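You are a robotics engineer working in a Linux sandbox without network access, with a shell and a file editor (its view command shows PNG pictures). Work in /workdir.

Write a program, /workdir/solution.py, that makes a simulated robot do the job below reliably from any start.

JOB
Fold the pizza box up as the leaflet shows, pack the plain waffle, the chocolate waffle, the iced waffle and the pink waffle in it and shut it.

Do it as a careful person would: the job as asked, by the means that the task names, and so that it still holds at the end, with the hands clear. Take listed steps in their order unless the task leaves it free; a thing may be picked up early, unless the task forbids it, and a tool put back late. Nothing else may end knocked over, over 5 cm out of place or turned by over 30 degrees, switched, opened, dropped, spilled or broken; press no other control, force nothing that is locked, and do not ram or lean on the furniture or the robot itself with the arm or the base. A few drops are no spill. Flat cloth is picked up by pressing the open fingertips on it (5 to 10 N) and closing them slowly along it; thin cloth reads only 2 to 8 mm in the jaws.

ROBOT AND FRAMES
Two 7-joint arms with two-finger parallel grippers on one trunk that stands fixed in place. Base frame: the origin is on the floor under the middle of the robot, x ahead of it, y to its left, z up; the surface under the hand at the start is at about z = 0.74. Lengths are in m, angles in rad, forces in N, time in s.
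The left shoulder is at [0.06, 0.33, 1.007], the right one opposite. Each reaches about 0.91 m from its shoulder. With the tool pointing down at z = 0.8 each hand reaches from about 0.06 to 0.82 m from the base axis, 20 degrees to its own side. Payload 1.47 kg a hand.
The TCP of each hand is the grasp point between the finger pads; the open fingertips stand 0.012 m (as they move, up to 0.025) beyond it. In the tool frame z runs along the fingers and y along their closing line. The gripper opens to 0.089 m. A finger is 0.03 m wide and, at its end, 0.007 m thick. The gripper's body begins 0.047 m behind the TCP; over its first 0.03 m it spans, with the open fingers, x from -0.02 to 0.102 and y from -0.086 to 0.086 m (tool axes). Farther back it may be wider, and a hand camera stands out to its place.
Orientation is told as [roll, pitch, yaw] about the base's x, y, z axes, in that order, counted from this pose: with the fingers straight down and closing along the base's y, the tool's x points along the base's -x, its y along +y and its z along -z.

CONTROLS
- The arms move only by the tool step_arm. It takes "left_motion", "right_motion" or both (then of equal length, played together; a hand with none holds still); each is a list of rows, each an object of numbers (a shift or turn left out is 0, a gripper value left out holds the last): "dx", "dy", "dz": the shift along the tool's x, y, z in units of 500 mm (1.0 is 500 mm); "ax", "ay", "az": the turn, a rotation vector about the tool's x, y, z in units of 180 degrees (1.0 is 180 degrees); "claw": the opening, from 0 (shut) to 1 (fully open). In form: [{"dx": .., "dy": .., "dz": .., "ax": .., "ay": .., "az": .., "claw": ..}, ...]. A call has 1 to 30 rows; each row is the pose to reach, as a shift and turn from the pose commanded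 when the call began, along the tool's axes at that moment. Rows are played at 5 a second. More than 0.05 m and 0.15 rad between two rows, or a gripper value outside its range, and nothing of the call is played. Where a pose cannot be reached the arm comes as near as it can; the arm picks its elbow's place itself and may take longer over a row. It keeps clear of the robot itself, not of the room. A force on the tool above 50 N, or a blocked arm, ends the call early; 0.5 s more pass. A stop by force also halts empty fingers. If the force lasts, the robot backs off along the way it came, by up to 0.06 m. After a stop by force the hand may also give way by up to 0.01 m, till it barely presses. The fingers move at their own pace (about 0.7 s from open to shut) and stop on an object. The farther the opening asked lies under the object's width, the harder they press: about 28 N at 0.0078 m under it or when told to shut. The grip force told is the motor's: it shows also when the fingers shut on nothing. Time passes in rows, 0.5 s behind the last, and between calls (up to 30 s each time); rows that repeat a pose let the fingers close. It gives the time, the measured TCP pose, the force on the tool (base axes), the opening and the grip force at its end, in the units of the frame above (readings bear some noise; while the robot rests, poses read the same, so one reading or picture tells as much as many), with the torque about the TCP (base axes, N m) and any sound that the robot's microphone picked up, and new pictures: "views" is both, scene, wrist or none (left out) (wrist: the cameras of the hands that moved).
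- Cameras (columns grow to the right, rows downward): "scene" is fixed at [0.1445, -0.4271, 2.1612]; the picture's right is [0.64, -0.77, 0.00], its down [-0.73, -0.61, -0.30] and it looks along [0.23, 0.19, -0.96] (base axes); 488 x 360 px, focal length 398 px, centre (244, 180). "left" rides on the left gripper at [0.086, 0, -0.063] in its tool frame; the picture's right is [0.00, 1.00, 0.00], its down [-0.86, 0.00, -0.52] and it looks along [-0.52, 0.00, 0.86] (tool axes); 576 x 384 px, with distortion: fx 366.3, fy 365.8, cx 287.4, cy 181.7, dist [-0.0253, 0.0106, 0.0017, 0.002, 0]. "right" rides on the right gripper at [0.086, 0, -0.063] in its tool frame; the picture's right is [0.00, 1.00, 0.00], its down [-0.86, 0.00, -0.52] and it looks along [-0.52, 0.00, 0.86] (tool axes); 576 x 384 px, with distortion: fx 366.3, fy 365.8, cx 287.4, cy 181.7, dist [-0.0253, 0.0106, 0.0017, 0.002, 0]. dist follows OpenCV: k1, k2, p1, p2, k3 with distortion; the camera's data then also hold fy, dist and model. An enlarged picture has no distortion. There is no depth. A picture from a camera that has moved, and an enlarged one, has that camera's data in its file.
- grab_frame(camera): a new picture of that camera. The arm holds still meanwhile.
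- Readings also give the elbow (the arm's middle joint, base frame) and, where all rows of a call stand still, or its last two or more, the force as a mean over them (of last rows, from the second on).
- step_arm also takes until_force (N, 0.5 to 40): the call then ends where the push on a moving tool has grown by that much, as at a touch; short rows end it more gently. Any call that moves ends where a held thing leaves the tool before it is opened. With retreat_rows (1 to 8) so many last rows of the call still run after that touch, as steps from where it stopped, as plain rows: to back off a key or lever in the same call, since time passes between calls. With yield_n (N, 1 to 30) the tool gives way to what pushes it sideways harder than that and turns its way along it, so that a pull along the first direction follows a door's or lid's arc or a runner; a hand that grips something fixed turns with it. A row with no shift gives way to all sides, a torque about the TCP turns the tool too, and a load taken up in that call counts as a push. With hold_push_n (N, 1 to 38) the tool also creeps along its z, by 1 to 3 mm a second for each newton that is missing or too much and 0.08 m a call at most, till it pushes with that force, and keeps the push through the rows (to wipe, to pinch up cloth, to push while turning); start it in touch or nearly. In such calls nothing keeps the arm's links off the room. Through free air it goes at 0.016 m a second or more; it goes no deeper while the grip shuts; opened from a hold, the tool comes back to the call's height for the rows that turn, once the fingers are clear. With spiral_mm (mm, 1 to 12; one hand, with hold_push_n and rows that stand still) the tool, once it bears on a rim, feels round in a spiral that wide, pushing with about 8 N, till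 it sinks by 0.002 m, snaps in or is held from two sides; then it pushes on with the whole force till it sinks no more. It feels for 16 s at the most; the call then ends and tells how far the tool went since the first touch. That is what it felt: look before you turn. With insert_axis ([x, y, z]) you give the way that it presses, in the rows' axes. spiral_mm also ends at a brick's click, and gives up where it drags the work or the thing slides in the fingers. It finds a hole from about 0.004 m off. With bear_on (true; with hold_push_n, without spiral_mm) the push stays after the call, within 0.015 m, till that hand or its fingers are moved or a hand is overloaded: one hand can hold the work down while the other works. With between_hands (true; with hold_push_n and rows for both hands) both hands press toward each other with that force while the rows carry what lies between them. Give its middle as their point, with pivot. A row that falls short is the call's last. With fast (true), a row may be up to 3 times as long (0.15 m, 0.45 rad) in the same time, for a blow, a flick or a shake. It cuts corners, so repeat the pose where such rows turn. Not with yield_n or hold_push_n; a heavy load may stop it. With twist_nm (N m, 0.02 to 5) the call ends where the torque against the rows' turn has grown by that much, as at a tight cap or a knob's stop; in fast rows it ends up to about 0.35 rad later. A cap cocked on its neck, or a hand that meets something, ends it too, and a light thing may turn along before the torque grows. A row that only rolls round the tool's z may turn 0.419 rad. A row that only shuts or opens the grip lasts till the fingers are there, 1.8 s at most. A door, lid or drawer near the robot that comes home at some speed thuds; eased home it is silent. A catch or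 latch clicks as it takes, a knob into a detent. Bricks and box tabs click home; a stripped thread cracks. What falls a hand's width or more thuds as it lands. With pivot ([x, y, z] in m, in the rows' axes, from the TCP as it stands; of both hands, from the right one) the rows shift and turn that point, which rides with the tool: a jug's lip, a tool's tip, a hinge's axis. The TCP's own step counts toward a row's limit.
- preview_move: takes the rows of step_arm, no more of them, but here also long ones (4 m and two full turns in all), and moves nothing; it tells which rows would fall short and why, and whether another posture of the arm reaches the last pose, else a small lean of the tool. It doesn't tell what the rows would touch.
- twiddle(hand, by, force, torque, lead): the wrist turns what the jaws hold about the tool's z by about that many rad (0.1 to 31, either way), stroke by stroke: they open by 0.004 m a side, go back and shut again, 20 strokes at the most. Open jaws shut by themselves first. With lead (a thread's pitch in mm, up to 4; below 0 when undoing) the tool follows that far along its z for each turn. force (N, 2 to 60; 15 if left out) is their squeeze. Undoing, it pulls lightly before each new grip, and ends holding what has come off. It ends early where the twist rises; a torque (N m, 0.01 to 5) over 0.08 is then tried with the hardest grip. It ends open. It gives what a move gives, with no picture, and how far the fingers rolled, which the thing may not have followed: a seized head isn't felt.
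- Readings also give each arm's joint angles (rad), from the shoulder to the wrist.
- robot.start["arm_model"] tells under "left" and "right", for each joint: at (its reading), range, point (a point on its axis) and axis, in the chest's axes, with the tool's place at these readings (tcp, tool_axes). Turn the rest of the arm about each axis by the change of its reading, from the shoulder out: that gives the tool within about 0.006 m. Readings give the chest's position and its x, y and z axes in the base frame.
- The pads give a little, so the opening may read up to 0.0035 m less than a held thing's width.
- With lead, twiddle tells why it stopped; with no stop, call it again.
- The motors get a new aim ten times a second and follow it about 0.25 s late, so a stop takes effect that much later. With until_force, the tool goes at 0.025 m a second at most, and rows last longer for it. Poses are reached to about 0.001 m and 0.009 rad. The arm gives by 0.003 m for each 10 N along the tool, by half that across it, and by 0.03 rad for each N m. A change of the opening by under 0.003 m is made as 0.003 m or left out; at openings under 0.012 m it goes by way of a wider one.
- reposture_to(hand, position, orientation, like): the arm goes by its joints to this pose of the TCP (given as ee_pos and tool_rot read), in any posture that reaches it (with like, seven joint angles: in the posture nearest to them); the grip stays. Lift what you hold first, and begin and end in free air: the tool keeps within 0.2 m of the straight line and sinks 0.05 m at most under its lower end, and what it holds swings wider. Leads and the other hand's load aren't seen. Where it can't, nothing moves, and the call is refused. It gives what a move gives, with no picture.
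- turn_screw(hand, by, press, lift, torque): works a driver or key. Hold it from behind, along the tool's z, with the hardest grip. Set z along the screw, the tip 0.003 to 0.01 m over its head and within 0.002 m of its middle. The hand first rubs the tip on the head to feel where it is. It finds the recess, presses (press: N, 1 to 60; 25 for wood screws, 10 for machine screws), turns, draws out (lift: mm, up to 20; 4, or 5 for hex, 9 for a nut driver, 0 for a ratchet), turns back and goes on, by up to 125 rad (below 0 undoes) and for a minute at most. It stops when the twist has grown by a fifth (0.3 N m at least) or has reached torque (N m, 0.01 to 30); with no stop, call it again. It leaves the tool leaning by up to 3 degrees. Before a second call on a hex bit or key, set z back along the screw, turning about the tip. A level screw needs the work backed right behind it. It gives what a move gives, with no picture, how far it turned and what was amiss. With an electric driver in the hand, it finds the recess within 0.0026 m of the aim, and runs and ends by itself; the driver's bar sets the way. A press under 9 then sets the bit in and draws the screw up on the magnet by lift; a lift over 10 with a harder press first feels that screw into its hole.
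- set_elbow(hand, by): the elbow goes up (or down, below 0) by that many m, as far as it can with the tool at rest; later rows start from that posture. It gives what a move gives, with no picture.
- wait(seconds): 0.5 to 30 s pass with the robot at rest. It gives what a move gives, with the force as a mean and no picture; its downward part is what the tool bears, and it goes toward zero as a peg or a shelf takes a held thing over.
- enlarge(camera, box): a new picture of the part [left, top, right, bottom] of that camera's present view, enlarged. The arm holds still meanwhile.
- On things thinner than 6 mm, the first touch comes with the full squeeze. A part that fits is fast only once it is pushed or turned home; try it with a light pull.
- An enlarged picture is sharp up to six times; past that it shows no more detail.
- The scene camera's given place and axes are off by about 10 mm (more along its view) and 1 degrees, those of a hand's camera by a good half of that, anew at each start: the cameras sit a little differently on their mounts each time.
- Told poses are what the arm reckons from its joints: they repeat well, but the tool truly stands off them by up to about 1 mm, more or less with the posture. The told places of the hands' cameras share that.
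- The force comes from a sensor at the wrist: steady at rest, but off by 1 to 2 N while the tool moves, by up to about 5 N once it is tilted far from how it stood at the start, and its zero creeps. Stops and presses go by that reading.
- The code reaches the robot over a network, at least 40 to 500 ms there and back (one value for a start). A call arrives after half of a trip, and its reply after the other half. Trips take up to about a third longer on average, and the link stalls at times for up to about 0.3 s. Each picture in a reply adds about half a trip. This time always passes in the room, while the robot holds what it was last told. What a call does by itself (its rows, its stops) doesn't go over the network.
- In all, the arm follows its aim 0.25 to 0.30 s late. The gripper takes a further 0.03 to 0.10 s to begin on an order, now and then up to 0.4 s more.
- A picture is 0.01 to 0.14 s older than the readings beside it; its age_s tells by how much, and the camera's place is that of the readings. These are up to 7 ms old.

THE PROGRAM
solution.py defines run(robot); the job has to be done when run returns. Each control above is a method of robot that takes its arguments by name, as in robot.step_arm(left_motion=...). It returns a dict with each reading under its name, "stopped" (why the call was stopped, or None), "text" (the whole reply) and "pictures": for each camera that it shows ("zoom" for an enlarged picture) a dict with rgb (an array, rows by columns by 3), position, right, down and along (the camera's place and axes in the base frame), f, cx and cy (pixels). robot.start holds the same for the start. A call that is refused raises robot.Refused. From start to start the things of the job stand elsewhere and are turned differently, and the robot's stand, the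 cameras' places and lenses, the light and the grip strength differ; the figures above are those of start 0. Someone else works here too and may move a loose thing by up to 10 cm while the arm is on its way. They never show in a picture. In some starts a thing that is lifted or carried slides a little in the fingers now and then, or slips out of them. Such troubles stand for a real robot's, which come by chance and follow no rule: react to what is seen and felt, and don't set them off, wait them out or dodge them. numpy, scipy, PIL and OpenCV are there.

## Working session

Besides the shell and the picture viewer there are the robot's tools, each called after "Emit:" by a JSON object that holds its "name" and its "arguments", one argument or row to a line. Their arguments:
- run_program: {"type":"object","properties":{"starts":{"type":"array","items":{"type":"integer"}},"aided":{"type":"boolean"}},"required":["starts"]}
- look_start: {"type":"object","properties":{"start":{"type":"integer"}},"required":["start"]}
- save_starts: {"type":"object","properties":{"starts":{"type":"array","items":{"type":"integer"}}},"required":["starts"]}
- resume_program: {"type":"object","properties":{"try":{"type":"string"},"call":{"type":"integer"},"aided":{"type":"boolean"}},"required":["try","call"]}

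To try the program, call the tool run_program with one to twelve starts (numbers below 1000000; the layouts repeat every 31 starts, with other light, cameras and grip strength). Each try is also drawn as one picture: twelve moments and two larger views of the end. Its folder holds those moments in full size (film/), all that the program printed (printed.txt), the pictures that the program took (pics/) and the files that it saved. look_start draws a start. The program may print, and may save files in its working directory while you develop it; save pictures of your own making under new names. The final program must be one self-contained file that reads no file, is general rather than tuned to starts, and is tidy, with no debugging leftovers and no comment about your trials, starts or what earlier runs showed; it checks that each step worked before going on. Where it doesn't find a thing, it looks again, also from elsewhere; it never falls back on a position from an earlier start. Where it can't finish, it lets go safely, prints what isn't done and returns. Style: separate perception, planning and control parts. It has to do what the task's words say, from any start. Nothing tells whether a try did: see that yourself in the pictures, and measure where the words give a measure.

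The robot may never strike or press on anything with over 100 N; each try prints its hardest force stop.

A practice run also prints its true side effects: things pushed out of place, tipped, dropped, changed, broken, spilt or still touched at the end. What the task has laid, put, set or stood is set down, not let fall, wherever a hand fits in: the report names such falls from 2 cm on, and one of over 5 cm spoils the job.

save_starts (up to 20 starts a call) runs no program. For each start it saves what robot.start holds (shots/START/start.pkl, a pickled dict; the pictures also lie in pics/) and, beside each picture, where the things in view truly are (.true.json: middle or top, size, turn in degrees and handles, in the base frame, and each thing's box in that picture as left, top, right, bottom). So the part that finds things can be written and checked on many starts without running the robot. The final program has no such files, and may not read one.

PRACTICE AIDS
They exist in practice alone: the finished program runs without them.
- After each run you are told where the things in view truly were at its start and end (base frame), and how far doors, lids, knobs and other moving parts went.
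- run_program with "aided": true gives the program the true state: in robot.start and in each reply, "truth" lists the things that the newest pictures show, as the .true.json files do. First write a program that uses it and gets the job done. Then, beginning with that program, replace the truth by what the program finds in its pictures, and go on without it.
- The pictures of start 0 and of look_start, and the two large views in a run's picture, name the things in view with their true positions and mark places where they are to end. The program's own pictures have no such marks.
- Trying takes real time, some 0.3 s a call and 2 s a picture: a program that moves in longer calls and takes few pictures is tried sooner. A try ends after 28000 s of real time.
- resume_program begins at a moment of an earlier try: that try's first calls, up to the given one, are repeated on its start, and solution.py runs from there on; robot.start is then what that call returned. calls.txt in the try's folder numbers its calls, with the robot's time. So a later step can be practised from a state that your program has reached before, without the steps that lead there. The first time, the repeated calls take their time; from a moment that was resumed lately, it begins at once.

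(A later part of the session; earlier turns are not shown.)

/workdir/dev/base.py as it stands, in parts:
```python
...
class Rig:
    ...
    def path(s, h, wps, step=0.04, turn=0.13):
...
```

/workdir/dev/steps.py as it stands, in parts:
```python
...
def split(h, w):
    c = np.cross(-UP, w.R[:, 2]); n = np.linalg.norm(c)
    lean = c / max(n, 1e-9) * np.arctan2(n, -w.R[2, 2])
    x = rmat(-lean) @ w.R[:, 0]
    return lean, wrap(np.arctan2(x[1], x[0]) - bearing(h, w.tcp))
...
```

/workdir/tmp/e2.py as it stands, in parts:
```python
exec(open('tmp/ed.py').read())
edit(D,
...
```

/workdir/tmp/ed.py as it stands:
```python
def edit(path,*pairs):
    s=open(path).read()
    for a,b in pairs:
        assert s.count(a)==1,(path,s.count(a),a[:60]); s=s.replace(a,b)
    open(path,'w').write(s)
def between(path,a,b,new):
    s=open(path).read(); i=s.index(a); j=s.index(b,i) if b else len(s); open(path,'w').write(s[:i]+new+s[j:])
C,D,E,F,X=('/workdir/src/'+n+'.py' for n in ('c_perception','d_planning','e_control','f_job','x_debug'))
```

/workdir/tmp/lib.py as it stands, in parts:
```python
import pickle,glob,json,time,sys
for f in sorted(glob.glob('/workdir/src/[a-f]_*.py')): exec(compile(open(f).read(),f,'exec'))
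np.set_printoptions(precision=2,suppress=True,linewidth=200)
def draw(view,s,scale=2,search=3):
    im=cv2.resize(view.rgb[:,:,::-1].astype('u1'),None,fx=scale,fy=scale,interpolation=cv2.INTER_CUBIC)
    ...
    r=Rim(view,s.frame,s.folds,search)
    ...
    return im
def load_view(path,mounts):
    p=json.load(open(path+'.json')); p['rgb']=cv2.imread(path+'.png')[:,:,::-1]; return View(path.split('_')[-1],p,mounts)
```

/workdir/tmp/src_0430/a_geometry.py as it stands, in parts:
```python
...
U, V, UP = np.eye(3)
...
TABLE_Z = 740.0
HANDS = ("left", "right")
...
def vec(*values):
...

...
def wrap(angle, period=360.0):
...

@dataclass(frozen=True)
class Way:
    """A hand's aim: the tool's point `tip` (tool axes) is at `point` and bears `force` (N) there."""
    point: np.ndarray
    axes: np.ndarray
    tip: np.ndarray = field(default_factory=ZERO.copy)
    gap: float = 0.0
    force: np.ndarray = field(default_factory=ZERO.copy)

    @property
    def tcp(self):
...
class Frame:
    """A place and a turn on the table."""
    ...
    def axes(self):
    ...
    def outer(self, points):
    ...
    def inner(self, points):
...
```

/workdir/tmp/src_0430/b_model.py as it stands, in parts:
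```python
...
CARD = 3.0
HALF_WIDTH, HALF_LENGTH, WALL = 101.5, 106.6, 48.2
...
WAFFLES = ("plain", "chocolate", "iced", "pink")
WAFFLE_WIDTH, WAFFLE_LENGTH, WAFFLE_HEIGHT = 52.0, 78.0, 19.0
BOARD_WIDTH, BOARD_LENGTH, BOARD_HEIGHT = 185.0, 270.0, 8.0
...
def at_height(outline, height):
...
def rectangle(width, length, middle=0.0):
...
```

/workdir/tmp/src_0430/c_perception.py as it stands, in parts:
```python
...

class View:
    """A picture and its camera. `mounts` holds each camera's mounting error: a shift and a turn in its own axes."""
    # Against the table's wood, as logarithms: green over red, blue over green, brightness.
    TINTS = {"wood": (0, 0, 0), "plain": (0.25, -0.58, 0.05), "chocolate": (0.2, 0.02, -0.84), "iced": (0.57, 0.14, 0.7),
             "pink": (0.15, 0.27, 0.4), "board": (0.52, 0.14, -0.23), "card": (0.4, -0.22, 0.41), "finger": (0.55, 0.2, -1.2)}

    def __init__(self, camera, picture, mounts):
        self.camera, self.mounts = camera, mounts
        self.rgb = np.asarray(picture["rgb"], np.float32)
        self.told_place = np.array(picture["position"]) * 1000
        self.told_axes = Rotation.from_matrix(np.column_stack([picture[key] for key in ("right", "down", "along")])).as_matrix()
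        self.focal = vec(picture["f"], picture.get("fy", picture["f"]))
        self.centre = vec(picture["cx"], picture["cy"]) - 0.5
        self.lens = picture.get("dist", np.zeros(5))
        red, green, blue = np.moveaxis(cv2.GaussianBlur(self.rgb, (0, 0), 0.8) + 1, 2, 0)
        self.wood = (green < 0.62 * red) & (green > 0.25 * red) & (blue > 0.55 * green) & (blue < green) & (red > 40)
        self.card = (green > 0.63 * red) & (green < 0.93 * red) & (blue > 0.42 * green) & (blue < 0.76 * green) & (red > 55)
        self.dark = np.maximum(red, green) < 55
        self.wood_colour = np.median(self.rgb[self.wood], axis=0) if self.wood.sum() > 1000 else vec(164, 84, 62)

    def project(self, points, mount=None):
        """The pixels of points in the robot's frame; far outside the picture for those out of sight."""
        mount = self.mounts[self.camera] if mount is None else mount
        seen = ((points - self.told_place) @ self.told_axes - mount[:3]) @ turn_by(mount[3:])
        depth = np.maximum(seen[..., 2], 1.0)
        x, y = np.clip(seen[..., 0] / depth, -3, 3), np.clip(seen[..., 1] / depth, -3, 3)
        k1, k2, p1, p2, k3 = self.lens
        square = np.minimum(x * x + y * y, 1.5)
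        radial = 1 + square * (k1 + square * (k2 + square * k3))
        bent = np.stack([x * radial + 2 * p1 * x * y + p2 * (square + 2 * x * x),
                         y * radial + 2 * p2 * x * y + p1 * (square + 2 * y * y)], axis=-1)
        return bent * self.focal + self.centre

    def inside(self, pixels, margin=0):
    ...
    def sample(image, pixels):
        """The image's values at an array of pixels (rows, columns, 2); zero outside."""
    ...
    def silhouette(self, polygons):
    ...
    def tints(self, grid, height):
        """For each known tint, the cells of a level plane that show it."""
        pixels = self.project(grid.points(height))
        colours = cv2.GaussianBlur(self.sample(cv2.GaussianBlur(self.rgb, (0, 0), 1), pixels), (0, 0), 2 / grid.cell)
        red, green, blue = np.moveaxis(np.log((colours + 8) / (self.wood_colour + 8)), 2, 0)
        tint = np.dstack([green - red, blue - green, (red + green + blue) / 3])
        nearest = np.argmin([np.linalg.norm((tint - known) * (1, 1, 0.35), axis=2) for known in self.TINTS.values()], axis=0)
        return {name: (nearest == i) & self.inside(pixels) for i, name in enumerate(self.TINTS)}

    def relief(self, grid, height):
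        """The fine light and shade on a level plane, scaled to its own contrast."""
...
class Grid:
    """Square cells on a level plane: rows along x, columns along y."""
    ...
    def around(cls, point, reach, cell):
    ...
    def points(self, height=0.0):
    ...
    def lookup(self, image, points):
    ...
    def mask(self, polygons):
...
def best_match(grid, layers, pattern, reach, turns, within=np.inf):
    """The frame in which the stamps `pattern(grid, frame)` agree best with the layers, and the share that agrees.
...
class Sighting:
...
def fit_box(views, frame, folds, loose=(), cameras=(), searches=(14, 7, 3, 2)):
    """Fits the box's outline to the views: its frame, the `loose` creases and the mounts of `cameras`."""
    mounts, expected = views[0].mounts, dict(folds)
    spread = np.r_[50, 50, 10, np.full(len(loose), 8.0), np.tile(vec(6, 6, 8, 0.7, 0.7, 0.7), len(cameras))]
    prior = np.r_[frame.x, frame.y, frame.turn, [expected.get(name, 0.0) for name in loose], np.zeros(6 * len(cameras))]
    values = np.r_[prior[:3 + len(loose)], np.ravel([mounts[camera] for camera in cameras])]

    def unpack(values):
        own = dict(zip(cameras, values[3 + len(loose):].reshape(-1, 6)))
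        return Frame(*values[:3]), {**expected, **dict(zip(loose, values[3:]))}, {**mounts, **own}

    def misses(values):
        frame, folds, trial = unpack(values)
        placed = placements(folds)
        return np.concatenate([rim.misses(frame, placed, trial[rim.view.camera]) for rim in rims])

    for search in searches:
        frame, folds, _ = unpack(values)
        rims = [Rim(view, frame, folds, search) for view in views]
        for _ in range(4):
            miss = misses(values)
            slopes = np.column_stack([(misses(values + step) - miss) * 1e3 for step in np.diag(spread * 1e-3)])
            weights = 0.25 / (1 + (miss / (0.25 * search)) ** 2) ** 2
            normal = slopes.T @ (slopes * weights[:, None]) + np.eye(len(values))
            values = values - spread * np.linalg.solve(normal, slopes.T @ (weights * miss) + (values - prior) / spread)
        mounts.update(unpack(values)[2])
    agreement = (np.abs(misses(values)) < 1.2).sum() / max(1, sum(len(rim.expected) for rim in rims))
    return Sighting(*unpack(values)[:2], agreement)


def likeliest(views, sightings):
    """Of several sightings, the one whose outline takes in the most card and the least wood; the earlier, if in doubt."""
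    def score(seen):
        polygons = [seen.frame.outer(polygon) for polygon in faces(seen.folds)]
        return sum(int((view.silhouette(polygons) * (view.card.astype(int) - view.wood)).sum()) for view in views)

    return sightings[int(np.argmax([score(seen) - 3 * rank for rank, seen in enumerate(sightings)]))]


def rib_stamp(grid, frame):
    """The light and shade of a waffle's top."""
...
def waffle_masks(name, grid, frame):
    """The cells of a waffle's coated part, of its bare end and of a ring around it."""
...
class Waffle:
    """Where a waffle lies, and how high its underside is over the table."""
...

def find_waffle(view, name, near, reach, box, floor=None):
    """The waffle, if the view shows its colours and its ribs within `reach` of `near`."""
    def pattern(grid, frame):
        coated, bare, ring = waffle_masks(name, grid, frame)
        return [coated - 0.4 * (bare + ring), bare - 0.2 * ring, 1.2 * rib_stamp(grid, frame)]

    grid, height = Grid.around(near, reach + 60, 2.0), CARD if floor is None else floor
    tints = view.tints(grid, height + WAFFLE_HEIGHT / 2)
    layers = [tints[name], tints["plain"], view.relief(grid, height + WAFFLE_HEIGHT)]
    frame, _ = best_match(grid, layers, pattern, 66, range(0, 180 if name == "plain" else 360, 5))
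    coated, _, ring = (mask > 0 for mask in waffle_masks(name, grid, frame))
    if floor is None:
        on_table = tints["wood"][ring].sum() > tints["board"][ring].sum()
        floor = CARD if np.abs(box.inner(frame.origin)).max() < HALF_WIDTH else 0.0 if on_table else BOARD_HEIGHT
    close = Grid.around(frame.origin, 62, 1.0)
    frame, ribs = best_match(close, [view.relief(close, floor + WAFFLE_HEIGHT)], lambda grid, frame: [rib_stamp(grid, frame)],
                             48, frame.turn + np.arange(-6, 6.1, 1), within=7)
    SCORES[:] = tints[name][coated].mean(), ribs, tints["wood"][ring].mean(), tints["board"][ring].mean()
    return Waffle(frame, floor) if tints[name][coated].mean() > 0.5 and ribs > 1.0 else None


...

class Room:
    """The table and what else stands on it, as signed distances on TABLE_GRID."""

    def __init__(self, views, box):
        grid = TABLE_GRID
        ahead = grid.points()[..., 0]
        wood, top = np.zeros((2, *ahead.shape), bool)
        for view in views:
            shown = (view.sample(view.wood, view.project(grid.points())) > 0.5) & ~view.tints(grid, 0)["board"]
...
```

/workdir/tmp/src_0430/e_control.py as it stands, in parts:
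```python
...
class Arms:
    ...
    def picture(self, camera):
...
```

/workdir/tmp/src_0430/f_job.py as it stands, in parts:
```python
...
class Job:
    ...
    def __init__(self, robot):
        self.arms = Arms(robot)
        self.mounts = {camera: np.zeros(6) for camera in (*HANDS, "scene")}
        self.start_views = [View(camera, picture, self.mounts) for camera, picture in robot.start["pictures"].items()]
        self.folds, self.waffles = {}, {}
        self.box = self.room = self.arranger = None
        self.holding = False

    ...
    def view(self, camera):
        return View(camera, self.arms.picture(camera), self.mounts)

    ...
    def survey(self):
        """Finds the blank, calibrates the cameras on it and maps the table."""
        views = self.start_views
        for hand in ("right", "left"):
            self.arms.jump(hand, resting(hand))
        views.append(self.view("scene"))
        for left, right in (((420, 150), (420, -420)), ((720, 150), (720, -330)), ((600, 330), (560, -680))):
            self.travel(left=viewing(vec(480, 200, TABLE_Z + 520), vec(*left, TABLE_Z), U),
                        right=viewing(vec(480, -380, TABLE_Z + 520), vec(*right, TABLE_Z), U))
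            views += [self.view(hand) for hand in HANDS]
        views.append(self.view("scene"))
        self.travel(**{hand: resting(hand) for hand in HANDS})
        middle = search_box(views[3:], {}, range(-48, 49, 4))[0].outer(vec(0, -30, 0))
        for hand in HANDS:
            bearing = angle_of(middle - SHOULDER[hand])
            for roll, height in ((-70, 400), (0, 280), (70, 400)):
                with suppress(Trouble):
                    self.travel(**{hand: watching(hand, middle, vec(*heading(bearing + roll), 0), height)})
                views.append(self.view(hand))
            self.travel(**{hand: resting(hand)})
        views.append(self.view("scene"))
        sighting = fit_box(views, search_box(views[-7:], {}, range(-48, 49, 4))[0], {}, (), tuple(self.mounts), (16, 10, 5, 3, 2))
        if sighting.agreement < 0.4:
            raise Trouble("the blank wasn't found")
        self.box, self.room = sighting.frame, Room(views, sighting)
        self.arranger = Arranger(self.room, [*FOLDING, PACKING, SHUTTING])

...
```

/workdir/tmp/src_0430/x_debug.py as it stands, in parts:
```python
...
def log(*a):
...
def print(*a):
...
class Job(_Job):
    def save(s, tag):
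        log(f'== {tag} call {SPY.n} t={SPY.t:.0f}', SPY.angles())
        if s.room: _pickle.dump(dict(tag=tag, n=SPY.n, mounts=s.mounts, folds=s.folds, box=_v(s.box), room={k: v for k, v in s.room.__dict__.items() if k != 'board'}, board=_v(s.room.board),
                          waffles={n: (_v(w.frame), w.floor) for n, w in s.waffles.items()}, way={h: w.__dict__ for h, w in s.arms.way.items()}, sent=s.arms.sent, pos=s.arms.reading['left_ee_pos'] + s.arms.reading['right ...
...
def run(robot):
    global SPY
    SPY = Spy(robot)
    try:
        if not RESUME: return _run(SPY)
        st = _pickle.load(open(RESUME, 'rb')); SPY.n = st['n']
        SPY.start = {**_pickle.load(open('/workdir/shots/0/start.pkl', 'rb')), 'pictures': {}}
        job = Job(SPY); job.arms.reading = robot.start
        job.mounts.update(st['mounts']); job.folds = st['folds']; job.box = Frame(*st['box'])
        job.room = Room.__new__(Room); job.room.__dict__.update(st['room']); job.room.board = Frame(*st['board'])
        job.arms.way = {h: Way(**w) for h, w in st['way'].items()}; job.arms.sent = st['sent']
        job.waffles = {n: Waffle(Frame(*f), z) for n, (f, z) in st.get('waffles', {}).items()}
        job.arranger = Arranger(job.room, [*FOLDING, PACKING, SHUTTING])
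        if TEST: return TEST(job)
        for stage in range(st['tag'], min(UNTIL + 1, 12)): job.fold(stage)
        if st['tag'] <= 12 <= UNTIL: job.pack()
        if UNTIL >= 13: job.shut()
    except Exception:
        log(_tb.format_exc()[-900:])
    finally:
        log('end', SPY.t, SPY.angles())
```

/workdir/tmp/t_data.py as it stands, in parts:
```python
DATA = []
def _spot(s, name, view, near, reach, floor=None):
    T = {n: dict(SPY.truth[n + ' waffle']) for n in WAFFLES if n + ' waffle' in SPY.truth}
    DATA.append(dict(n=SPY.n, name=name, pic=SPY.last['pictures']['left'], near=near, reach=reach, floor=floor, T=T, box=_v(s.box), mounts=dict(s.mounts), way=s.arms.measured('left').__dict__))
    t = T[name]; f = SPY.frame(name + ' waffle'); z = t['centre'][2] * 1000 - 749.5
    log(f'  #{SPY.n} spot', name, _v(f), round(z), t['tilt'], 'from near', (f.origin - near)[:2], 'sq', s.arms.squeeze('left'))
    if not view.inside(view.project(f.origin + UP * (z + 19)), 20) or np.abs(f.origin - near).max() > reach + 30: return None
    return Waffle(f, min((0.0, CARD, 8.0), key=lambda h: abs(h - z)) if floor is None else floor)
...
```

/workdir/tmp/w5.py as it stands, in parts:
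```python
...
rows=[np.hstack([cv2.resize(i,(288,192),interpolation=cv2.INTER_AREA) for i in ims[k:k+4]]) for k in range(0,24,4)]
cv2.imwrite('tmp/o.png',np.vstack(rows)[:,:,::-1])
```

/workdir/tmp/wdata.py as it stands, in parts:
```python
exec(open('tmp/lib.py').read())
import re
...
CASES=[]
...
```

```bash
cd /workdir; cat > tmp/w7.py <<'E'
exec(open('tmp/wdata.py').read())
Y0={'plain':160,'chocolate':155,'iced':153,'pink':159}
S=[]; done=set()
for c in CASES:
    if c['run']=='t9' or (c['run'],c['n']) in done or c['floor']==58: continue
    done.add((c['run'],c['n'])); v=View('left',*c['view'])
    T=c['T'] if c['run']!='t0' else {n:(Frame(*xy,Y0[n]),8) for n,xy in zip(WAFFLES,((629,235),(710,200),(580,120),(661,85)))}
    def add(cls,P,extra=None):
        px=v.project(P); ok=v.inside(px,12)&(px[:,1]<270)
        if extra is not None: ok&=v.sample(extra,px[None])[0]>0.99
        if ok.sum()<10: return
        scale=366/np.linalg.norm(P[ok].mean(0)-v.told_place)
        S.append((c['run'],cls,v.wood_colour,[v.sample(cv2.GaussianBlur(v.rgb,(0,0),np.hypot(1,b*scale)),px[ok][None])[0] for b in (2,3.5)]))
    def pts(f,z,u0,u1,v0,v1,s=4): g=np.mgrid[u0:u1:s,v0:v1:s].reshape(2,-1).T; return f.outer(at_height(g,z))
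    for n,(f,z) in T.items(): add(n,pts(f,z+19,-20,21,-16,16))
    if all(z>6 for f,z in T.values()):
        m=np.mean([f.origin for f,z in T.values()],0); f=Frame(*m[:2],T['plain'][0].turn-3); add('board',pts(f,8,-80,80,-5,5))
    g=pts(Frame(*c['near'][:2],0),0,-250,250,-250,250,12)
    add('wood',g,cv2.erode(v.wood.astype('u1'),np.ones((25,25)))); add('card',pts(c['box'],3,-140,140,-300,190,8),cv2.erode(v.card.astype('u1'),np.ones((25,25))))
    S.append((c['run'],'finger',v.wood_colour,[cv2.GaussianBlur(v.rgb,(0,0),3)[335:380:4,70:100:4].reshape(-1,3)]*2))
pickle.dump(S,open('tmp/tints.pkl','wb'))
E
python3 tmp/w7.py; cat > tmp/w8.py <<'E'
import pickle,numpy as np
np.set_printoptions(precision=2,suppress=True,linewidth=200)
S=pickle.load(open('tmp/tints.pkl','rb')); CL=['wood','plain','chocolate','iced','pink','board','card','finger']
def feat(c,w,k,a):
    l=np.log(c+k); lw=np.log(w+k); d=l-a*lw
    return np.stack([d[:,1]-d[:,0],d[:,2]-d[:,1],(l-lw).mean(1)],1)
for b in (0,1):
  for k in (3,8):
    for a in (0,.5,1):
      for wb in (.35,.5):
        F=[(r,c,feat(x[b],w,k,a)) for r,c,w,x in S]
        M=np.array([np.mean([f.mean(0) for r,c,f in F if c==n],0) for n in CL]); o=''
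        for i,n in enumerate(CL):
            acc=[np.mean(np.argmin(np.linalg.norm((f[:,None]-M)*(1,1,wb),axis=2),1)==i) for r,c,f in F if c==n]; o+=f' {n[:2]} {np.mean(acc)*100:3.0f}/{np.min(acc)*100:3.0f}'
        print(b,k,a,wb,o)
E
python3 tmp/w8.py
```

```text
0 3 0 0.35  wo 100/ 96 pl  99/ 77 ch  93/ 39 ic  97/ 73 pi  95/ 57 bo  97/ 82 ca 100/100 fi  79/  3
0 3 0 0.5  wo 100/ 95 pl  98/ 74 ch  89/ 34 ic  96/ 73 pi  92/ 57 bo  97/ 86 ca 100/100 fi  81/  6
0 3 0.5 0.35  wo 100/ 98 pl  99/ 77 ch  93/ 25 ic  98/ 83 pi  96/ 64 bo  97/ 78 ca 100/100 fi  80/  2
0 3 0.5 0.5  wo 100/ 97 pl  98/ 74 ch  90/ 24 ic  97/ 82 pi  93/ 57 bo  97/ 81 ca 100/100 fi  83/  6
0 3 1 0.35  wo 100/ 82 pl  99/ 76 ch  92/  9 ic  98/ 86 pi  97/ 79 bo  97/ 72 ca 100/100 fi  79/  2
0 3 1 0.5  wo 100/ 79 pl  98/ 70 ch  90/ 12 ic  98/ 81 pi  94/ 76 bo  97/ 72 ca 100/ 98 fi  83/  5
0 8 0 0.35  wo 100/ 98 pl  99/ 83 ch  93/ 33 ic  97/ 73 pi  95/ 64 bo  96/ 68 ca 100/100 fi  84/  9
0 8 0 0.5  wo 100/ 96 pl  98/ 77 ch  91/ 31 ic  96/ 73 pi  92/ 57 bo  97/ 78 ca 100/100 fi  84/  9
0 8 0.5 0.35  wo 100/ 99 pl  99/ 82 ch  93/ 22 ic  98/ 83 pi  96/ 71 bo  97/ 78 ca 100/100 fi  84/  9
0 8 0.5 0.5  wo 100/ 98 pl  98/ 77 ch  91/ 20 ic  97/ 82 pi  93/ 57 bo  97/ 76 ca 100/100 fi  86/  9
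0 8 1 0.35  wo 100/ 93 pl  99/ 81 ch  92/  5 ic  98/ 86 pi  97/ 79 bo  96/ 70 ca 100/100 fi  83/  7
0 8 1 0.5  wo 100/ 87 pl  98/ 73 ch  90/ 11 ic  98/ 81 pi  94/ 77 bo  97/ 67 ca 100/100 fi  86/  9
1 3 0 0.35  wo 100/ 96 pl 100/ 99 ch  97/ 58 ic 100/ 93 pi  99/ 71 bo  94/ 62 ca 100/100 fi  80/  5
1 3 0 0.5  wo 100/ 96 pl 100/ 98 ch  97/ 48 ic 100/ 92 pi  98/ 79 bo  96/ 79 ca 100/100 fi  82/  7
1 3 0.5 0.35  wo 100/ 99 pl 100/ 99 ch  97/ 25 ic 100/ 97 pi  99/ 89 bo  95/ 71 ca 100/100 fi  81/  3
1 3 0.5 0.5  wo 100/ 98 pl 100/ 98 ch  96/ 27 ic 100/ 95 pi  99/ 86 bo  96/ 75 ca 100/100 fi  83/  7
1 3 1 0.35  wo 100/ 80 pl 100/ 99 ch  96/  3 ic 100/ 98 pi 100/ 92 bo  94/ 66 ca 100/100 fi  80/  2
1 3 1 0.5  wo 100/ 78 pl 100/ 93 ch  96/ 10 ic 100/ 98 pi  99/ 90 bo  96/ 68 ca 100/ 99 fi  83/  6
1 8 0 0.35  wo 100/ 98 pl 100/100 ch  98/ 45 ic 100/ 93 pi  99/ 71 bo  94/ 57 ca 100/100 fi  85/ 11
1 8 0 0.5  wo 100/ 96 pl 100/ 98 ch  97/ 40 ic 100/ 92 pi  98/ 71 bo  96/ 70 ca 100/100 fi  85/ 11
1 8 0.5 0.35  wo 100/ 99 pl 100/100 ch  97/ 16 ic 100/ 97 pi  99/ 89 bo  94/ 69 ca 100/100 fi  85/  9
1 8 0.5 0.5  wo 100/ 99 pl 100/ 99 ch  97/ 18 ic 100/ 95 pi  99/ 85 bo  96/ 72 ca 100/100 fi  86/ 10
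1 8 1 0.35  wo 100/ 90 pl 100/ 99 ch  96/  1 ic 100/ 98 pi 100/ 92 bo  94/ 64 ca 100/100 fi  85/  9
1 8 1 0.5  wo 100/ 88 pl 100/ 93 ch  95/  5 ic 100/ 98 pi  99/ 90 bo  96/ 66 ca 100/100 fi  86/  9
```

```bash
cd /workdir; python3 - <<'E'
exec(open('tmp/ed.py').read())
between(C,'def find_waffle(','class Room:','''def in_sight(view, points, box):
    """Which points lie in the picture, and not behind a wall of the box."""
    def in_box(points):
        return np.abs(box.inner(points)[..., :2] + (0, 3)).max(axis=-1) < 100

    at_rim = points + (view.told_place - points) * (TABLE_Z + WALL + 2 - points[..., 2:]).clip(0) / (view.told_place[2] - points[..., 2:])
    return view.inside(view.project(points)) & (in_box(at_rim) == in_box(points))


def find_waffle(view, name, near, reach, box, floor=None, least_share=0.85):
    """The waffle, if the view shows at least that share of it, with its colours and its ribs, within `reach` of `near`."""
    def pattern(grid, frame):
        coated, bare, ring = waffle_masks(name, grid, frame)
        return [coated - 0.4 * bare, bare - 0.3 * ring, -coated - bare, rib_stamp(grid, frame)]

    grid, height = Grid.around(near, reach + 60, 2.0), WAFFLE_HEIGHT + (CARD if floor is None else floor)
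    shown = in_sight(view, grid.points(height), box)
    tints = {key: cells & shown for key, cells in view.tints(grid, height - 6).items()}
    coat = tints[name] | (tints["board"] | tints["finger"]) & (name == "chocolate")
    ground = (tints["wood"] | tints["card"] | tints["board"]) & ~coat
    frame, _ = best_match(grid, [coat, tints["plain"], ground, view.relief(grid, height) * shown], pattern, 66,
                          range(0, 180 if name == "plain" else 360, 5))
    coated, bare, ring = (mask > 0 for mask in waffle_masks(name, grid, frame))
    if floor is None:
        on_table = tints["wood"][ring].sum() > tints["board"][ring].sum()
        floor = CARD if np.abs(box.inner(frame.origin)).max() < HALF_WIDTH else 0.0 if on_table else BOARD_HEIGHT
    close = Grid.around(frame.origin, 62, 1.0)
    frame, ribs = best_match(close, [view.relief(close, floor + WAFFLE_HEIGHT)], lambda grid, frame: [rib_stamp(grid, frame)],
                             48, frame.turn + np.arange(-6, 6.1, 1), within=7)
    share = shown[coated | bare].sum() * grid.cell ** 2 / (WAFFLE_WIDTH * WAFFLE_LENGTH)
    SCORES[:] = share, coat[coated].sum() / max(1, shown[coated].sum()), ribs / max(.1, min(share, 1))
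    if share > least_share and coat[coated].sum() > 0.65 * shown[coated].sum() and ribs > min(share, 1.0):
        return Waffle(frame, floor)
    return None


SCORES = []


''')
edit(C,("(0, 0), 2 / grid.cell)\n        red","(0, 0), 3 / grid.cell)\n        red"))
E
cat > tmp/w9.py <<'E'
exec(open('tmp/wdata.py').read())
from multiprocessing import Pool
cv2.setNumThreads(1)
def one(i):
    c=CASES[i]; v=View('left',*c['view']); f,z=c['T'][c['name']]; box=c['box'] if c['walls'] else Frame(-1000,0,0)
    floor=c['floor'] if c['floor']!=58 else z
    if floor is None and not c['walls'] and abs(z-3)<2: floor=3
    w=find_waffle(v,c['name'],c['near'],min(c['reach'],160),box,floor,0.4)
    vis=in_sight(v,f.origin+UP*(z+19)+Frame(0,0,f.turn or 0).outer(rectangle(40,60))-vec(0,0,740),box).mean()*(np.abs(f.origin-c['near']).max()<min(c['reach'],160)+20)
    e=None if not w else (np.hypot(w.frame.x-f.x,w.frame.y-f.y),0 if f.turn is None else abs(wrap(w.frame.turn-f.turn,180)))
    return (c['run'],c['n'],c['name'],'hand' if c['floor']==58 else 'hover' if c['reach']==30 else 'find',vis,np.array(SCORES),e)
t0=time.time(); R=Pool(2).map(one,range(len(CASES)),4); print(time.time()-t0); pickle.dump(R,open('tmp/w9.pkl','wb'))
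for kind in ('find','hover','hand'):
    G=[r for r in R if r[3]==kind and r[6] and r[6][0]<6]; S=np.array([r[5] for r in G]); E=np.array([r[6] for r in G])
    print(kind,len(G),'scores min',S.min(0),'p5',np.percentile(S,5,axis=0),'err max',E.max(0),'med',np.median(E,0))
    for r in R:
        if r[3]==kind and (r[6] and r[6][0]>=6 or not r[6] and r[4]>0.4): print('  ',r[:3],r[4],r[5],r[6] and np.round(r[6]))
    N=[r[5] for r in R if r[3]==kind and not r[6] and r[4]<=0.4]
    if N: print('  absent',len(N),[n.round(1).tolist() for n in N if n[1]>0.4 and n[2]>0.7])
E
python3 tmp/w9.py
```

```text
77.1655285358429
find 193 scores min [0.89 0.82 1.02] p5 [1.03 0.88 1.26] err max [4.47 3.  ] med [1.16 0.  ]
   ('126', 94, 'iced') 0.75 [0.77 1.   0.45] None
   ('196', 80, 'iced') 1.0 [1.07 0.82 1.59] [30.  1.]
   ('229', 79, 'iced') 1.0 [1.03 0.84 1.72] [29.  0.]
   ('229', 96, 'iced') 0.5 [1.01 0.84 1.62] [29.  0.]
   ('229', 100, 'iced') 1.0 [1.07 0.83 1.73] [29.  0.]
   ('264', 80, 'plain') 0.5 [1.01 0.72 1.39] [29.  0.]
   ('296', 79, 'iced') 1.0 [1.09 0.84 1.43] [30.  1.]
   ('296', 94, 'chocolate') 1.0 [1.09 0.94 0.91] None
   ('296', 94, 'iced') 0.5 [1.04 0.79 1.22] [30.  1.]
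   ('330', 34, 'chocolate') 1.0 [1.03 0.98 0.96] None
   ('330', 79, 'iced') 1.0 [1.07 0.82 1.53] [29.  1.]
   ('330', 79, 'chocolate') 0.75 [1.02 1.   0.41] None
   ('330', 98, 'iced') 1.0 [1.07 0.82 1.51] [29.  1.]
   ('362', 113, 'iced') 0.75 [1.01 0.85 1.21] [21. 90.]
   ('495', 81, 'iced') 1.0 [1.07 0.83 1.6 ] [30.  0.]
   ('495', 97, 'pink') 1.0 [1.07 0.71 1.61] [30.  0.]
   ('495', 97, 'chocolate') 0.75 [1.04 0.99 0.44] None
   ('495', 97, 'iced') 1.0 [1.06 0.81 1.55] [30.  0.]
   ('t9', 385, 'plain') 0.5 [0.99 0.94 1.28] [18.  0.]
   ('t9', 404, 'iced') 1.0 [1.07 0.86 1.58] [29.  0.]
   ('t9', 420, 'plain') 0.5 [1.03 0.94 1.4 ] [17.  0.]
   ('t9', 424, 'iced') 1.0 [1.07 0.86 1.57] [29.  0.]
   ('t9', 439, 'pink') 1.0 [1.07 0.6  1.2 ] None
   ('t9', 439, 'plain') 1.0 [1.07 1.   1.48] [14.  0.]
   ('t9', 439, 'iced') 0.75 [1.03 0.84 1.36] [29.  0.]
  absent 17 [[0.4, 0.8, 0.8], [1.0, 0.7, 0.7], [1.1, 0.4, 1.2], [0.3, 0.7, 1.5], [0.8, 1.0, 0.7], [0.8, 1.0, 0.8]]
hover 49 scores min [1.03 0.84 1.32] p5 [1.03 0.86 1.4 ] err max [3.61 2.  ] med [1.41 0.  ]
hand 39 scores min [0.81 0.65 1.03] p5 [0.99 0.72 1.08] err max [4.1 2. ] med [2.24 0.  ]
   ('126', 74, 'iced') 1.0 [1.03 0.46 0.48] None
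   ('126', 89, 'pink') 1.0 [1.08 0.33 1.47] None
   ('162', 89, 'pink') 1.0 [0.25 0.   1.38] None
   ('196', 60, 'chocolate') 1.0 [1.08 0.46 1.4 ] None
   ('196', 90, 'pink') 1.0 [0.31 0.   1.58] None
   ('229', 74, 'iced') 0.75 [0.92 0.3  0.96] None
   ('264', 94, 'pink') 1.0 [1.03 0.63 1.02] None
   ('296', 89, 'pink') 1.0 [1.06 0.   0.82] None
   ('330', 59, 'chocolate') 1.0 [1.   0.85 0.95] None
   ('330', 74, 'iced') 1.0 [1.08 0.53 1.27] None
   ('362', 60, 'chocolate') 1.0 [0.96 0.74 1.03] [17.  0.]
   ('362', 75, 'iced') 1.0 [1.03 0.   0.62] None
   ('362', 108, 'pink') 1.0 [0.24 0.   0.74] None
   ('395', 91, 'pink') 1.0 [1.   0.6  0.93] None
   ('461', 74, 'iced') 1.0 [1.08 0.48 1.44] None
   ('495', 60, 'chocolate') 1.0 [1.05 0.5  1.1 ] None
   ('495', 92, 'pink') 1.0 [1.07 0.3  1.37] None
   ('t9', 380, 'iced') 0.5 [0.85 0.82 0.88] None
```

```bash
cd /workdir; cat > tmp/w10.py <<'E'
exec(open('tmp/wdata.py').read())
ims=[]
for run in ('162','196','t9'):
    seen=set(); o=run
    for c in CASES:
        if c['run']==run and c['n'] not in seen:
            seen.add(c['n']); v=View('left',*c['view']); o+=f" {'H' if c['floor']==58 else 'h' if c['reach']==30 else 'f'}{np.round(v.wood_colour).astype(int).tolist()}".replace(', ',',')+f"{v.wood.sum()//1000}k"
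    print(o[:900])
for run,n in (('162',89),('196',90),('362',75),('196',80),('296',94),('330',34)):
    c=[c for c in CASES if (c['run'],c['n'])==(run,n)][0]; ims.append(cv2.resize(c['view'][0]['rgb'],(384,256)))
cv2.imwrite('tmp/o.png',np.vstack([np.hstack(ims[:3]),np.hstack(ims[3:])])[:,:,::-1])
E
python3 tmp/w10.py
```

```text
162 f[124,56,41]69k h[114,51,37]56k H[125,60,43]3k f[114,53,39]55k h[123,56,41]79k H[105,49,35]11k f[109,49,35]31k h[124,57,42]44k H[103,48,35]16k f[107,48,35]48k h[112,51,38]77k H[112,58,49]1k f[93,40,28]38k
196 f[203,96,67]62k h[187,87,62]81k H[185,90,66]3k f[196,93,64]46k h[168,76,52]92k H[69,37,24]7k f[180,85,58]21k h[171,79,58]67k H[69,37,25]8k f[182,87,59]27k h[175,79,55]88k H[168,70,63]27k f[194,89,61]44k
t9 f[165,84,62]125k f[175,89,66]107k H[193,99,73]107k f[168,86,63]115k f[163,84,62]138k H[153,77,55]35k f[184,97,72]74k f[145,73,52]53k H[149,76,54]34k f[194,103,76]74k f[163,80,59]82k H[169,86,62]133k f[174,89,65]116k f[156,75,54]139k H[164,84,62]0k f[170,89,65]31k f[168,86,64]132k H[181,94,69]82k f[178,92,67]97k f[185,95,70]116k f[166,88,64]54k f[165,80,58]145k H[100,46,31]20k f[186,98,72]55k f[171,91,69]74k H[187,95,71]116k f[180,92,68]98k f[175,90,66]116k f[171,90,66]53k f[154,75,54]149k H[109,46,38]15k f[182,97,71]50k
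```

View /workdir/tmp/o.png

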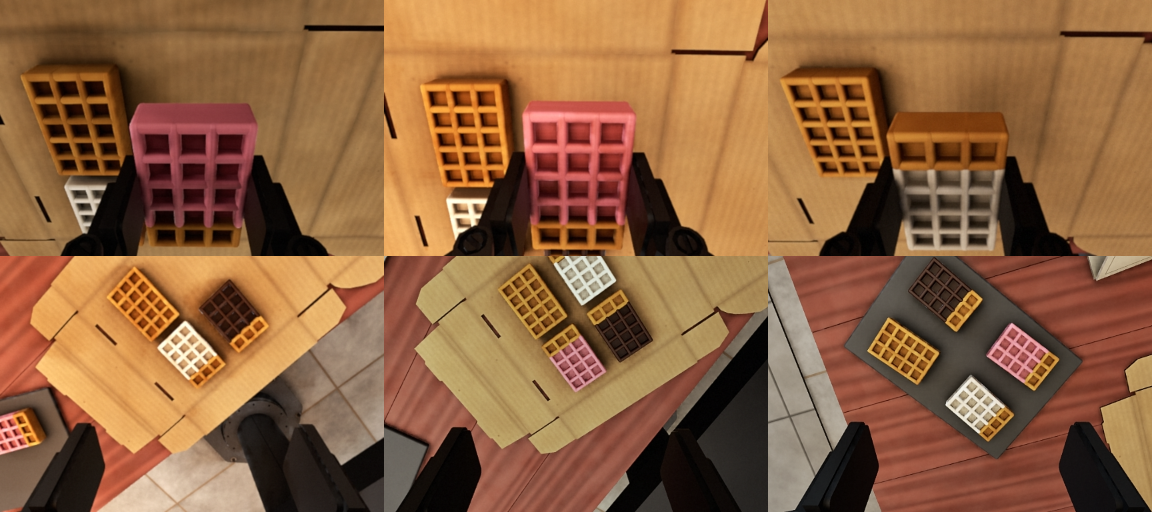

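```bash
cd /workdir; python3 - <<'E'
exec(open('tmp/ed.py').read())
edit(C,('''class View:
    """A picture and its camera. `mounts` holds each camera's mounting error: a shift and a turn in its own axes."""
''','''@dataclass
class Calibration:
    """What is known of a camera: its mounting error (a shift and a turn in its own axes), and how it shows the wood."""
    mount: np.ndarray = field(default_factory=lambda: np.zeros(6))
    wood_colour: np.ndarray = field(default_factory=lambda: vec(164, 84, 62))


class View:
    """A picture and its camera."""
'''),
('''camera, picture, mounts):
        self.camera, self.mounts = camera, mounts
''','''camera, picture, calibration):
        self.camera, self.calibration = camera, calibration
'''),
('''        self.wood_colour = np.median(self.rgb[self.wood], axis=0) if self.wood.sum() > 1000 else vec(164, 84, 62)
''','''        if self.wood.mean() > 0.15:
            calibration.wood_colour = np.median(self.rgb[self.wood], axis=0)
        self.wood_colour = calibration.wood_colour
'''),
("mount = self.mounts[self.camera] if mount is None else mount","mount = self.calibration.mount if mount is None else mount"),
("    mounts, expected = views[0].mounts, dict(folds)\n","    calibrations, expected = {view.camera: view.calibration for view in views}, dict(folds)\n"),
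("np.ravel([mounts[camera] for camera in cameras])]","np.ravel([calibrations[camera].mount for camera in cameras])]"),
('''        own = dict(zip(cameras, values[3 + len(loose):].reshape(-1, 6)))
        return Frame(*values[:3]), {**expected, **dict(zip(loose, values[3:]))}, {**mounts, **own}
''','''        mounts = dict(zip(cameras, values[3 + len(loose):].reshape(-1, 6)))
        return Frame(*values[:3]), {**expected, **dict(zip(loose, values[3:]))}, mounts
'''),
("        frame, folds, trial = unpack(values)","        frame, folds, mounts = unpack(values)"),
("trial[rim.view.camera]","mounts.get(rim.view.camera)"),
("        mounts.update(unpack(values)[2])\n","        for camera, mount in unpack(values)[2].items():\n            calibrations[camera].mount = mount\n"),
("return [coated - 0.4 * bare, bare - 0.3 * ring, -coated - bare, rib_stamp(grid, frame)]","return [coated, -bare - 0.6 * ring, bare, -coated - bare, rib_stamp(grid, frame)]"),
('[coat, tints["plain"], ground,','[coat, tints[name], tints["plain"], ground,'),
('''    SCORES[:] = share, coat[coated].sum() / max(1, shown[coated].sum()), ribs / max(.1, min(share, 1))
    if share > least_share and coat[coated].sum() > 0.65 * shown[coated].sum() and ribs > min(share, 1.0):
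        return Waffle(frame, floor)
    return None
''','''    coating = coat[coated].mean()
    SCORES[:] = share, coating, ribs
    return Waffle(frame, floor) if share > 0.9 and coating > 0.6 and coating * ribs > 0.7 else None


def likeness(views, waffle):
    """How alike two views show the place of the waffle's top: near 1 if nothing has changed there."""
    grid = Grid.around(waffle.frame.origin, 56, 1.0)
    top = grid.mask([waffle.frame.outer(rectangle(WAFFLE_WIDTH - 6, WAFFLE_LENGTH))]) > 0
    return np.corrcoef([view.relief(grid, waffle.floor + WAFFLE_HEIGHT)[top] for view in views])[0, 1]
'''),
("    share = shown[coated | bare].sum() * grid.cell ** 2 / (WAFFLE_WIDTH * WAFFLE_LENGTH)\n","    share = shown[coated | bare].mean()\n"),
(", floor=None, least_share=0.85):",", floor=None):"),("shows at least that share of it, with","shows all of it, with"),
("sum(int((view.silhouette(polygons) * (view.card.astype(int) - view.wood)).sum()) for view in views)",
 "sum((view.silhouette(polygons) * weight).sum() for view, weight in zip(views, weights))"),
('''the most card and the least wood; the earlier, if in doubt."""
''','''the most card and the least else; the earlier, if in doubt."""
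    weights = [np.select([view.card, view.wood, view.dark], [1.0, -1.0, 0.0], -0.5) for view in views]

'''))
edit(F,('''        self.mounts = {camera: np.zeros(6) for camera in (*HANDS, "scene")}
        self.start_views = [View(camera, picture, self.mounts) for''','''        self.cameras = {camera: Calibration() for camera in (*HANDS, "scene")}
        self.start_views = [View(camera, picture, self.cameras[camera]) for'''),
("self.arms.picture(camera), self.mounts)","self.arms.picture(camera), self.cameras[camera])"),("tuple(self.mounts)","tuple(self.cameras)"))
edit(X,("mounts=s.mounts,","mounts={k: c.mount for k, c in s.cameras.items()}, woods={k: c.wood_colour for k, c in s.cameras.items()},"),
("job.mounts.update(st['mounts']);","job.cameras = {k: Calibration(m, *([st['woods'][k]] if 'woods' in st else [])) for k, m in st['mounts'].items()};"))
edit('tmp/lib.py',("p,mounts)\n","p,Calibration(mounts[path.split('_')[-1]]))\n"))
E
cat >> tmp/wdata.py <<'E'
WOOD={}
for c in CASES:
    cal=Calibration(c['view'][1]['left'],*([WOOD[c['run']]] if c['run'] in WOOD else [])); View('left',c['view'][0],cal); WOOD[c['run']]=cal.wood_colour; c['view']=(c['view'][0],cal)
E
sed -i 's/,box,floor,0.4)/,box,floor)/; s/r\[4\]>0.4/r[4]>0.8/; s/r\[4\]<=0.4/r[4]<=0.8/; s/n\[1\]>0.4 and n\[2\]>0.7/n[1]*n[2]>0.5/' tmp/w9.py; python3 tmp/w9.py
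cat > tmp/w11.py <<'E'
exec(open('tmp/wdata.py').read())
R=[]
for a,b in zip(CASES,CASES[1:]):
    if a['reach']==30 and a['floor']!=58 and b['floor']==58 and not a['walls']:
        va,vb=View('left',*a['view']),View('left',*b['view']); (fa,za),(fb,zb)=a['T'][a['name']],b['T'][b['name']]
        w=find_waffle(va,a['name'],fa.origin,10,Frame(-1000,0,0),za); fa=Frame(w.frame.x,w.frame.y,fa.turn)
        g=Grid.around(fb.origin,62,1.); fb=best_match(g,[vb.relief(g,zb+19)],lambda g,f:[rib_stamp(g,f)],48,fb.turn+np.arange(-2,2.1),within=5)[0]
        def top(v,f,z,dv=0):
            g=Grid.around(f.origin,110,1.); P=f.outer(at_height(np.mgrid[-23:24,-39:40].reshape(2,-1).T+(0,dv),0)); return g.lookup(v.relief(g,z+19),P)
        R.append([np.corrcoef(top(va,fa,za),top(vb,fb,zb,dv))[0,1] for dv in (0,3,14.8,-14.8,29.6,-29.6,44.4)])
print(np.percentile(R,[0,5,50,95,100],axis=0))
E
python3 tmp/w11.py
```

```text
99.65502381324768
find 198 scores min [0.99 0.8  0.91] p5 [1.   0.88 1.23] err max [4.47 3.  ] med [1.15 0.  ]
   ('196', 80, 'iced') 1.0 [1.   0.83 1.59] [30.  1.]
   ('229', 96, 'iced') 0.5 [0.98 0.82 1.62] [29.  0.]
   ('296', 94, 'iced') 0.5 [0.95 0.75 1.22] [30.  1.]
   ('330', 98, 'iced') 1.0 [1.   0.82 1.51] [29.  1.]
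   ('362', 113, 'iced') 0.75 [0.95 0.75 1.21] [21. 90.]
   ('461', 94, 'pink') 1.0 [1.   0.78 1.78] [28.  0.]
   ('495', 97, 'pink') 1.0 [1.   0.71 1.61] [30.  0.]
   ('t9', 327, 'plain') 1.0 [0.9  0.88 1.56] None
   ('t9', 385, 'plain') 0.5 [0.93 0.87 1.26] [18.  0.]
   ('t9', 404, 'iced') 1.0 [1.   0.86 1.58] [29.  0.]
   ('t9', 420, 'plain') 0.5 [0.97 0.91 1.4 ] [17.  0.]
   ('t9', 424, 'iced') 1.0 [1.   0.86 1.57] [29.  0.]
   ('t9', 439, 'pink') 1.0 [1.  0.6 1.2] None
   ('t9', 439, 'plain') 1.0 [0.98 0.95 1.34] [19.  0.]
   ('t9', 439, 'iced') 0.75 [0.97 0.81 1.36] [29.  0.]
  absent 22 [[0.9, 0.5, 1.0], [0.8, 0.7, 1.2], [1.0, 1.0, 0.6], [0.8, 0.7, 1.3], [1.0, 1.0, 0.5], [1.0, 0.7, 0.7], [0.9, 1.0, 0.5], [0.8, 0.9, 0.6], [0.8, 0.9, 0.7]]
hover 49 scores min [1.   0.85 1.32] p5 [1.   0.87 1.4 ] err max [3.61 2.  ] med [1.41 0.  ]
hand 42 scores min [0.93 0.63 0.95] p5 [0.93 0.65 1.06] err max [4.1 3. ] med [2.26 0.  ]
   ('126', 74, 'iced') 1.0 [1.   0.36 0.48] None
   ('126', 89, 'pink') 1.0 [1.   0.41 1.47] None
   ('196', 90, 'pink') 1.0 [1.   0.49 1.34] None
   ('229', 90, 'pink') 1.0 [1.   0.33 1.16] None
   ('296', 74, 'iced') 1.0 [0.98 0.26 1.21] None
   ('296', 89, 'pink') 1.0 [1.   0.   0.82] None
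   ('362', 75, 'iced') 1.0 [1.   0.   0.62] None
   ('362', 108, 'pink') 1.0 [0.27 0.   0.22] None
   ('395', 76, 'iced') 1.0 [1.   0.2  1.11] None
   ('395', 91, 'pink') 1.0 [0.92 0.41 0.93] None
   ('461', 74, 'iced') 1.0 [1.   0.41 1.44] None
   ('t9', 399, 'iced') 1.0 [0.97 0.39 1.1 ] None
  absent 3 [[0.8, 0.8, 0.8]]
[[0.5  0.04 0.36 0.37 0.23 0.32 0.03]
 [0.57 0.13 0.44 0.43 0.29 0.33 0.14]
 [0.69 0.3  0.56 0.59 0.48 0.49 0.38]
 [0.77 0.44 0.68 0.68 0.58 0.6  0.49]
 [0.79 0.5  0.72 0.71 0.61 0.61 0.52]]
```

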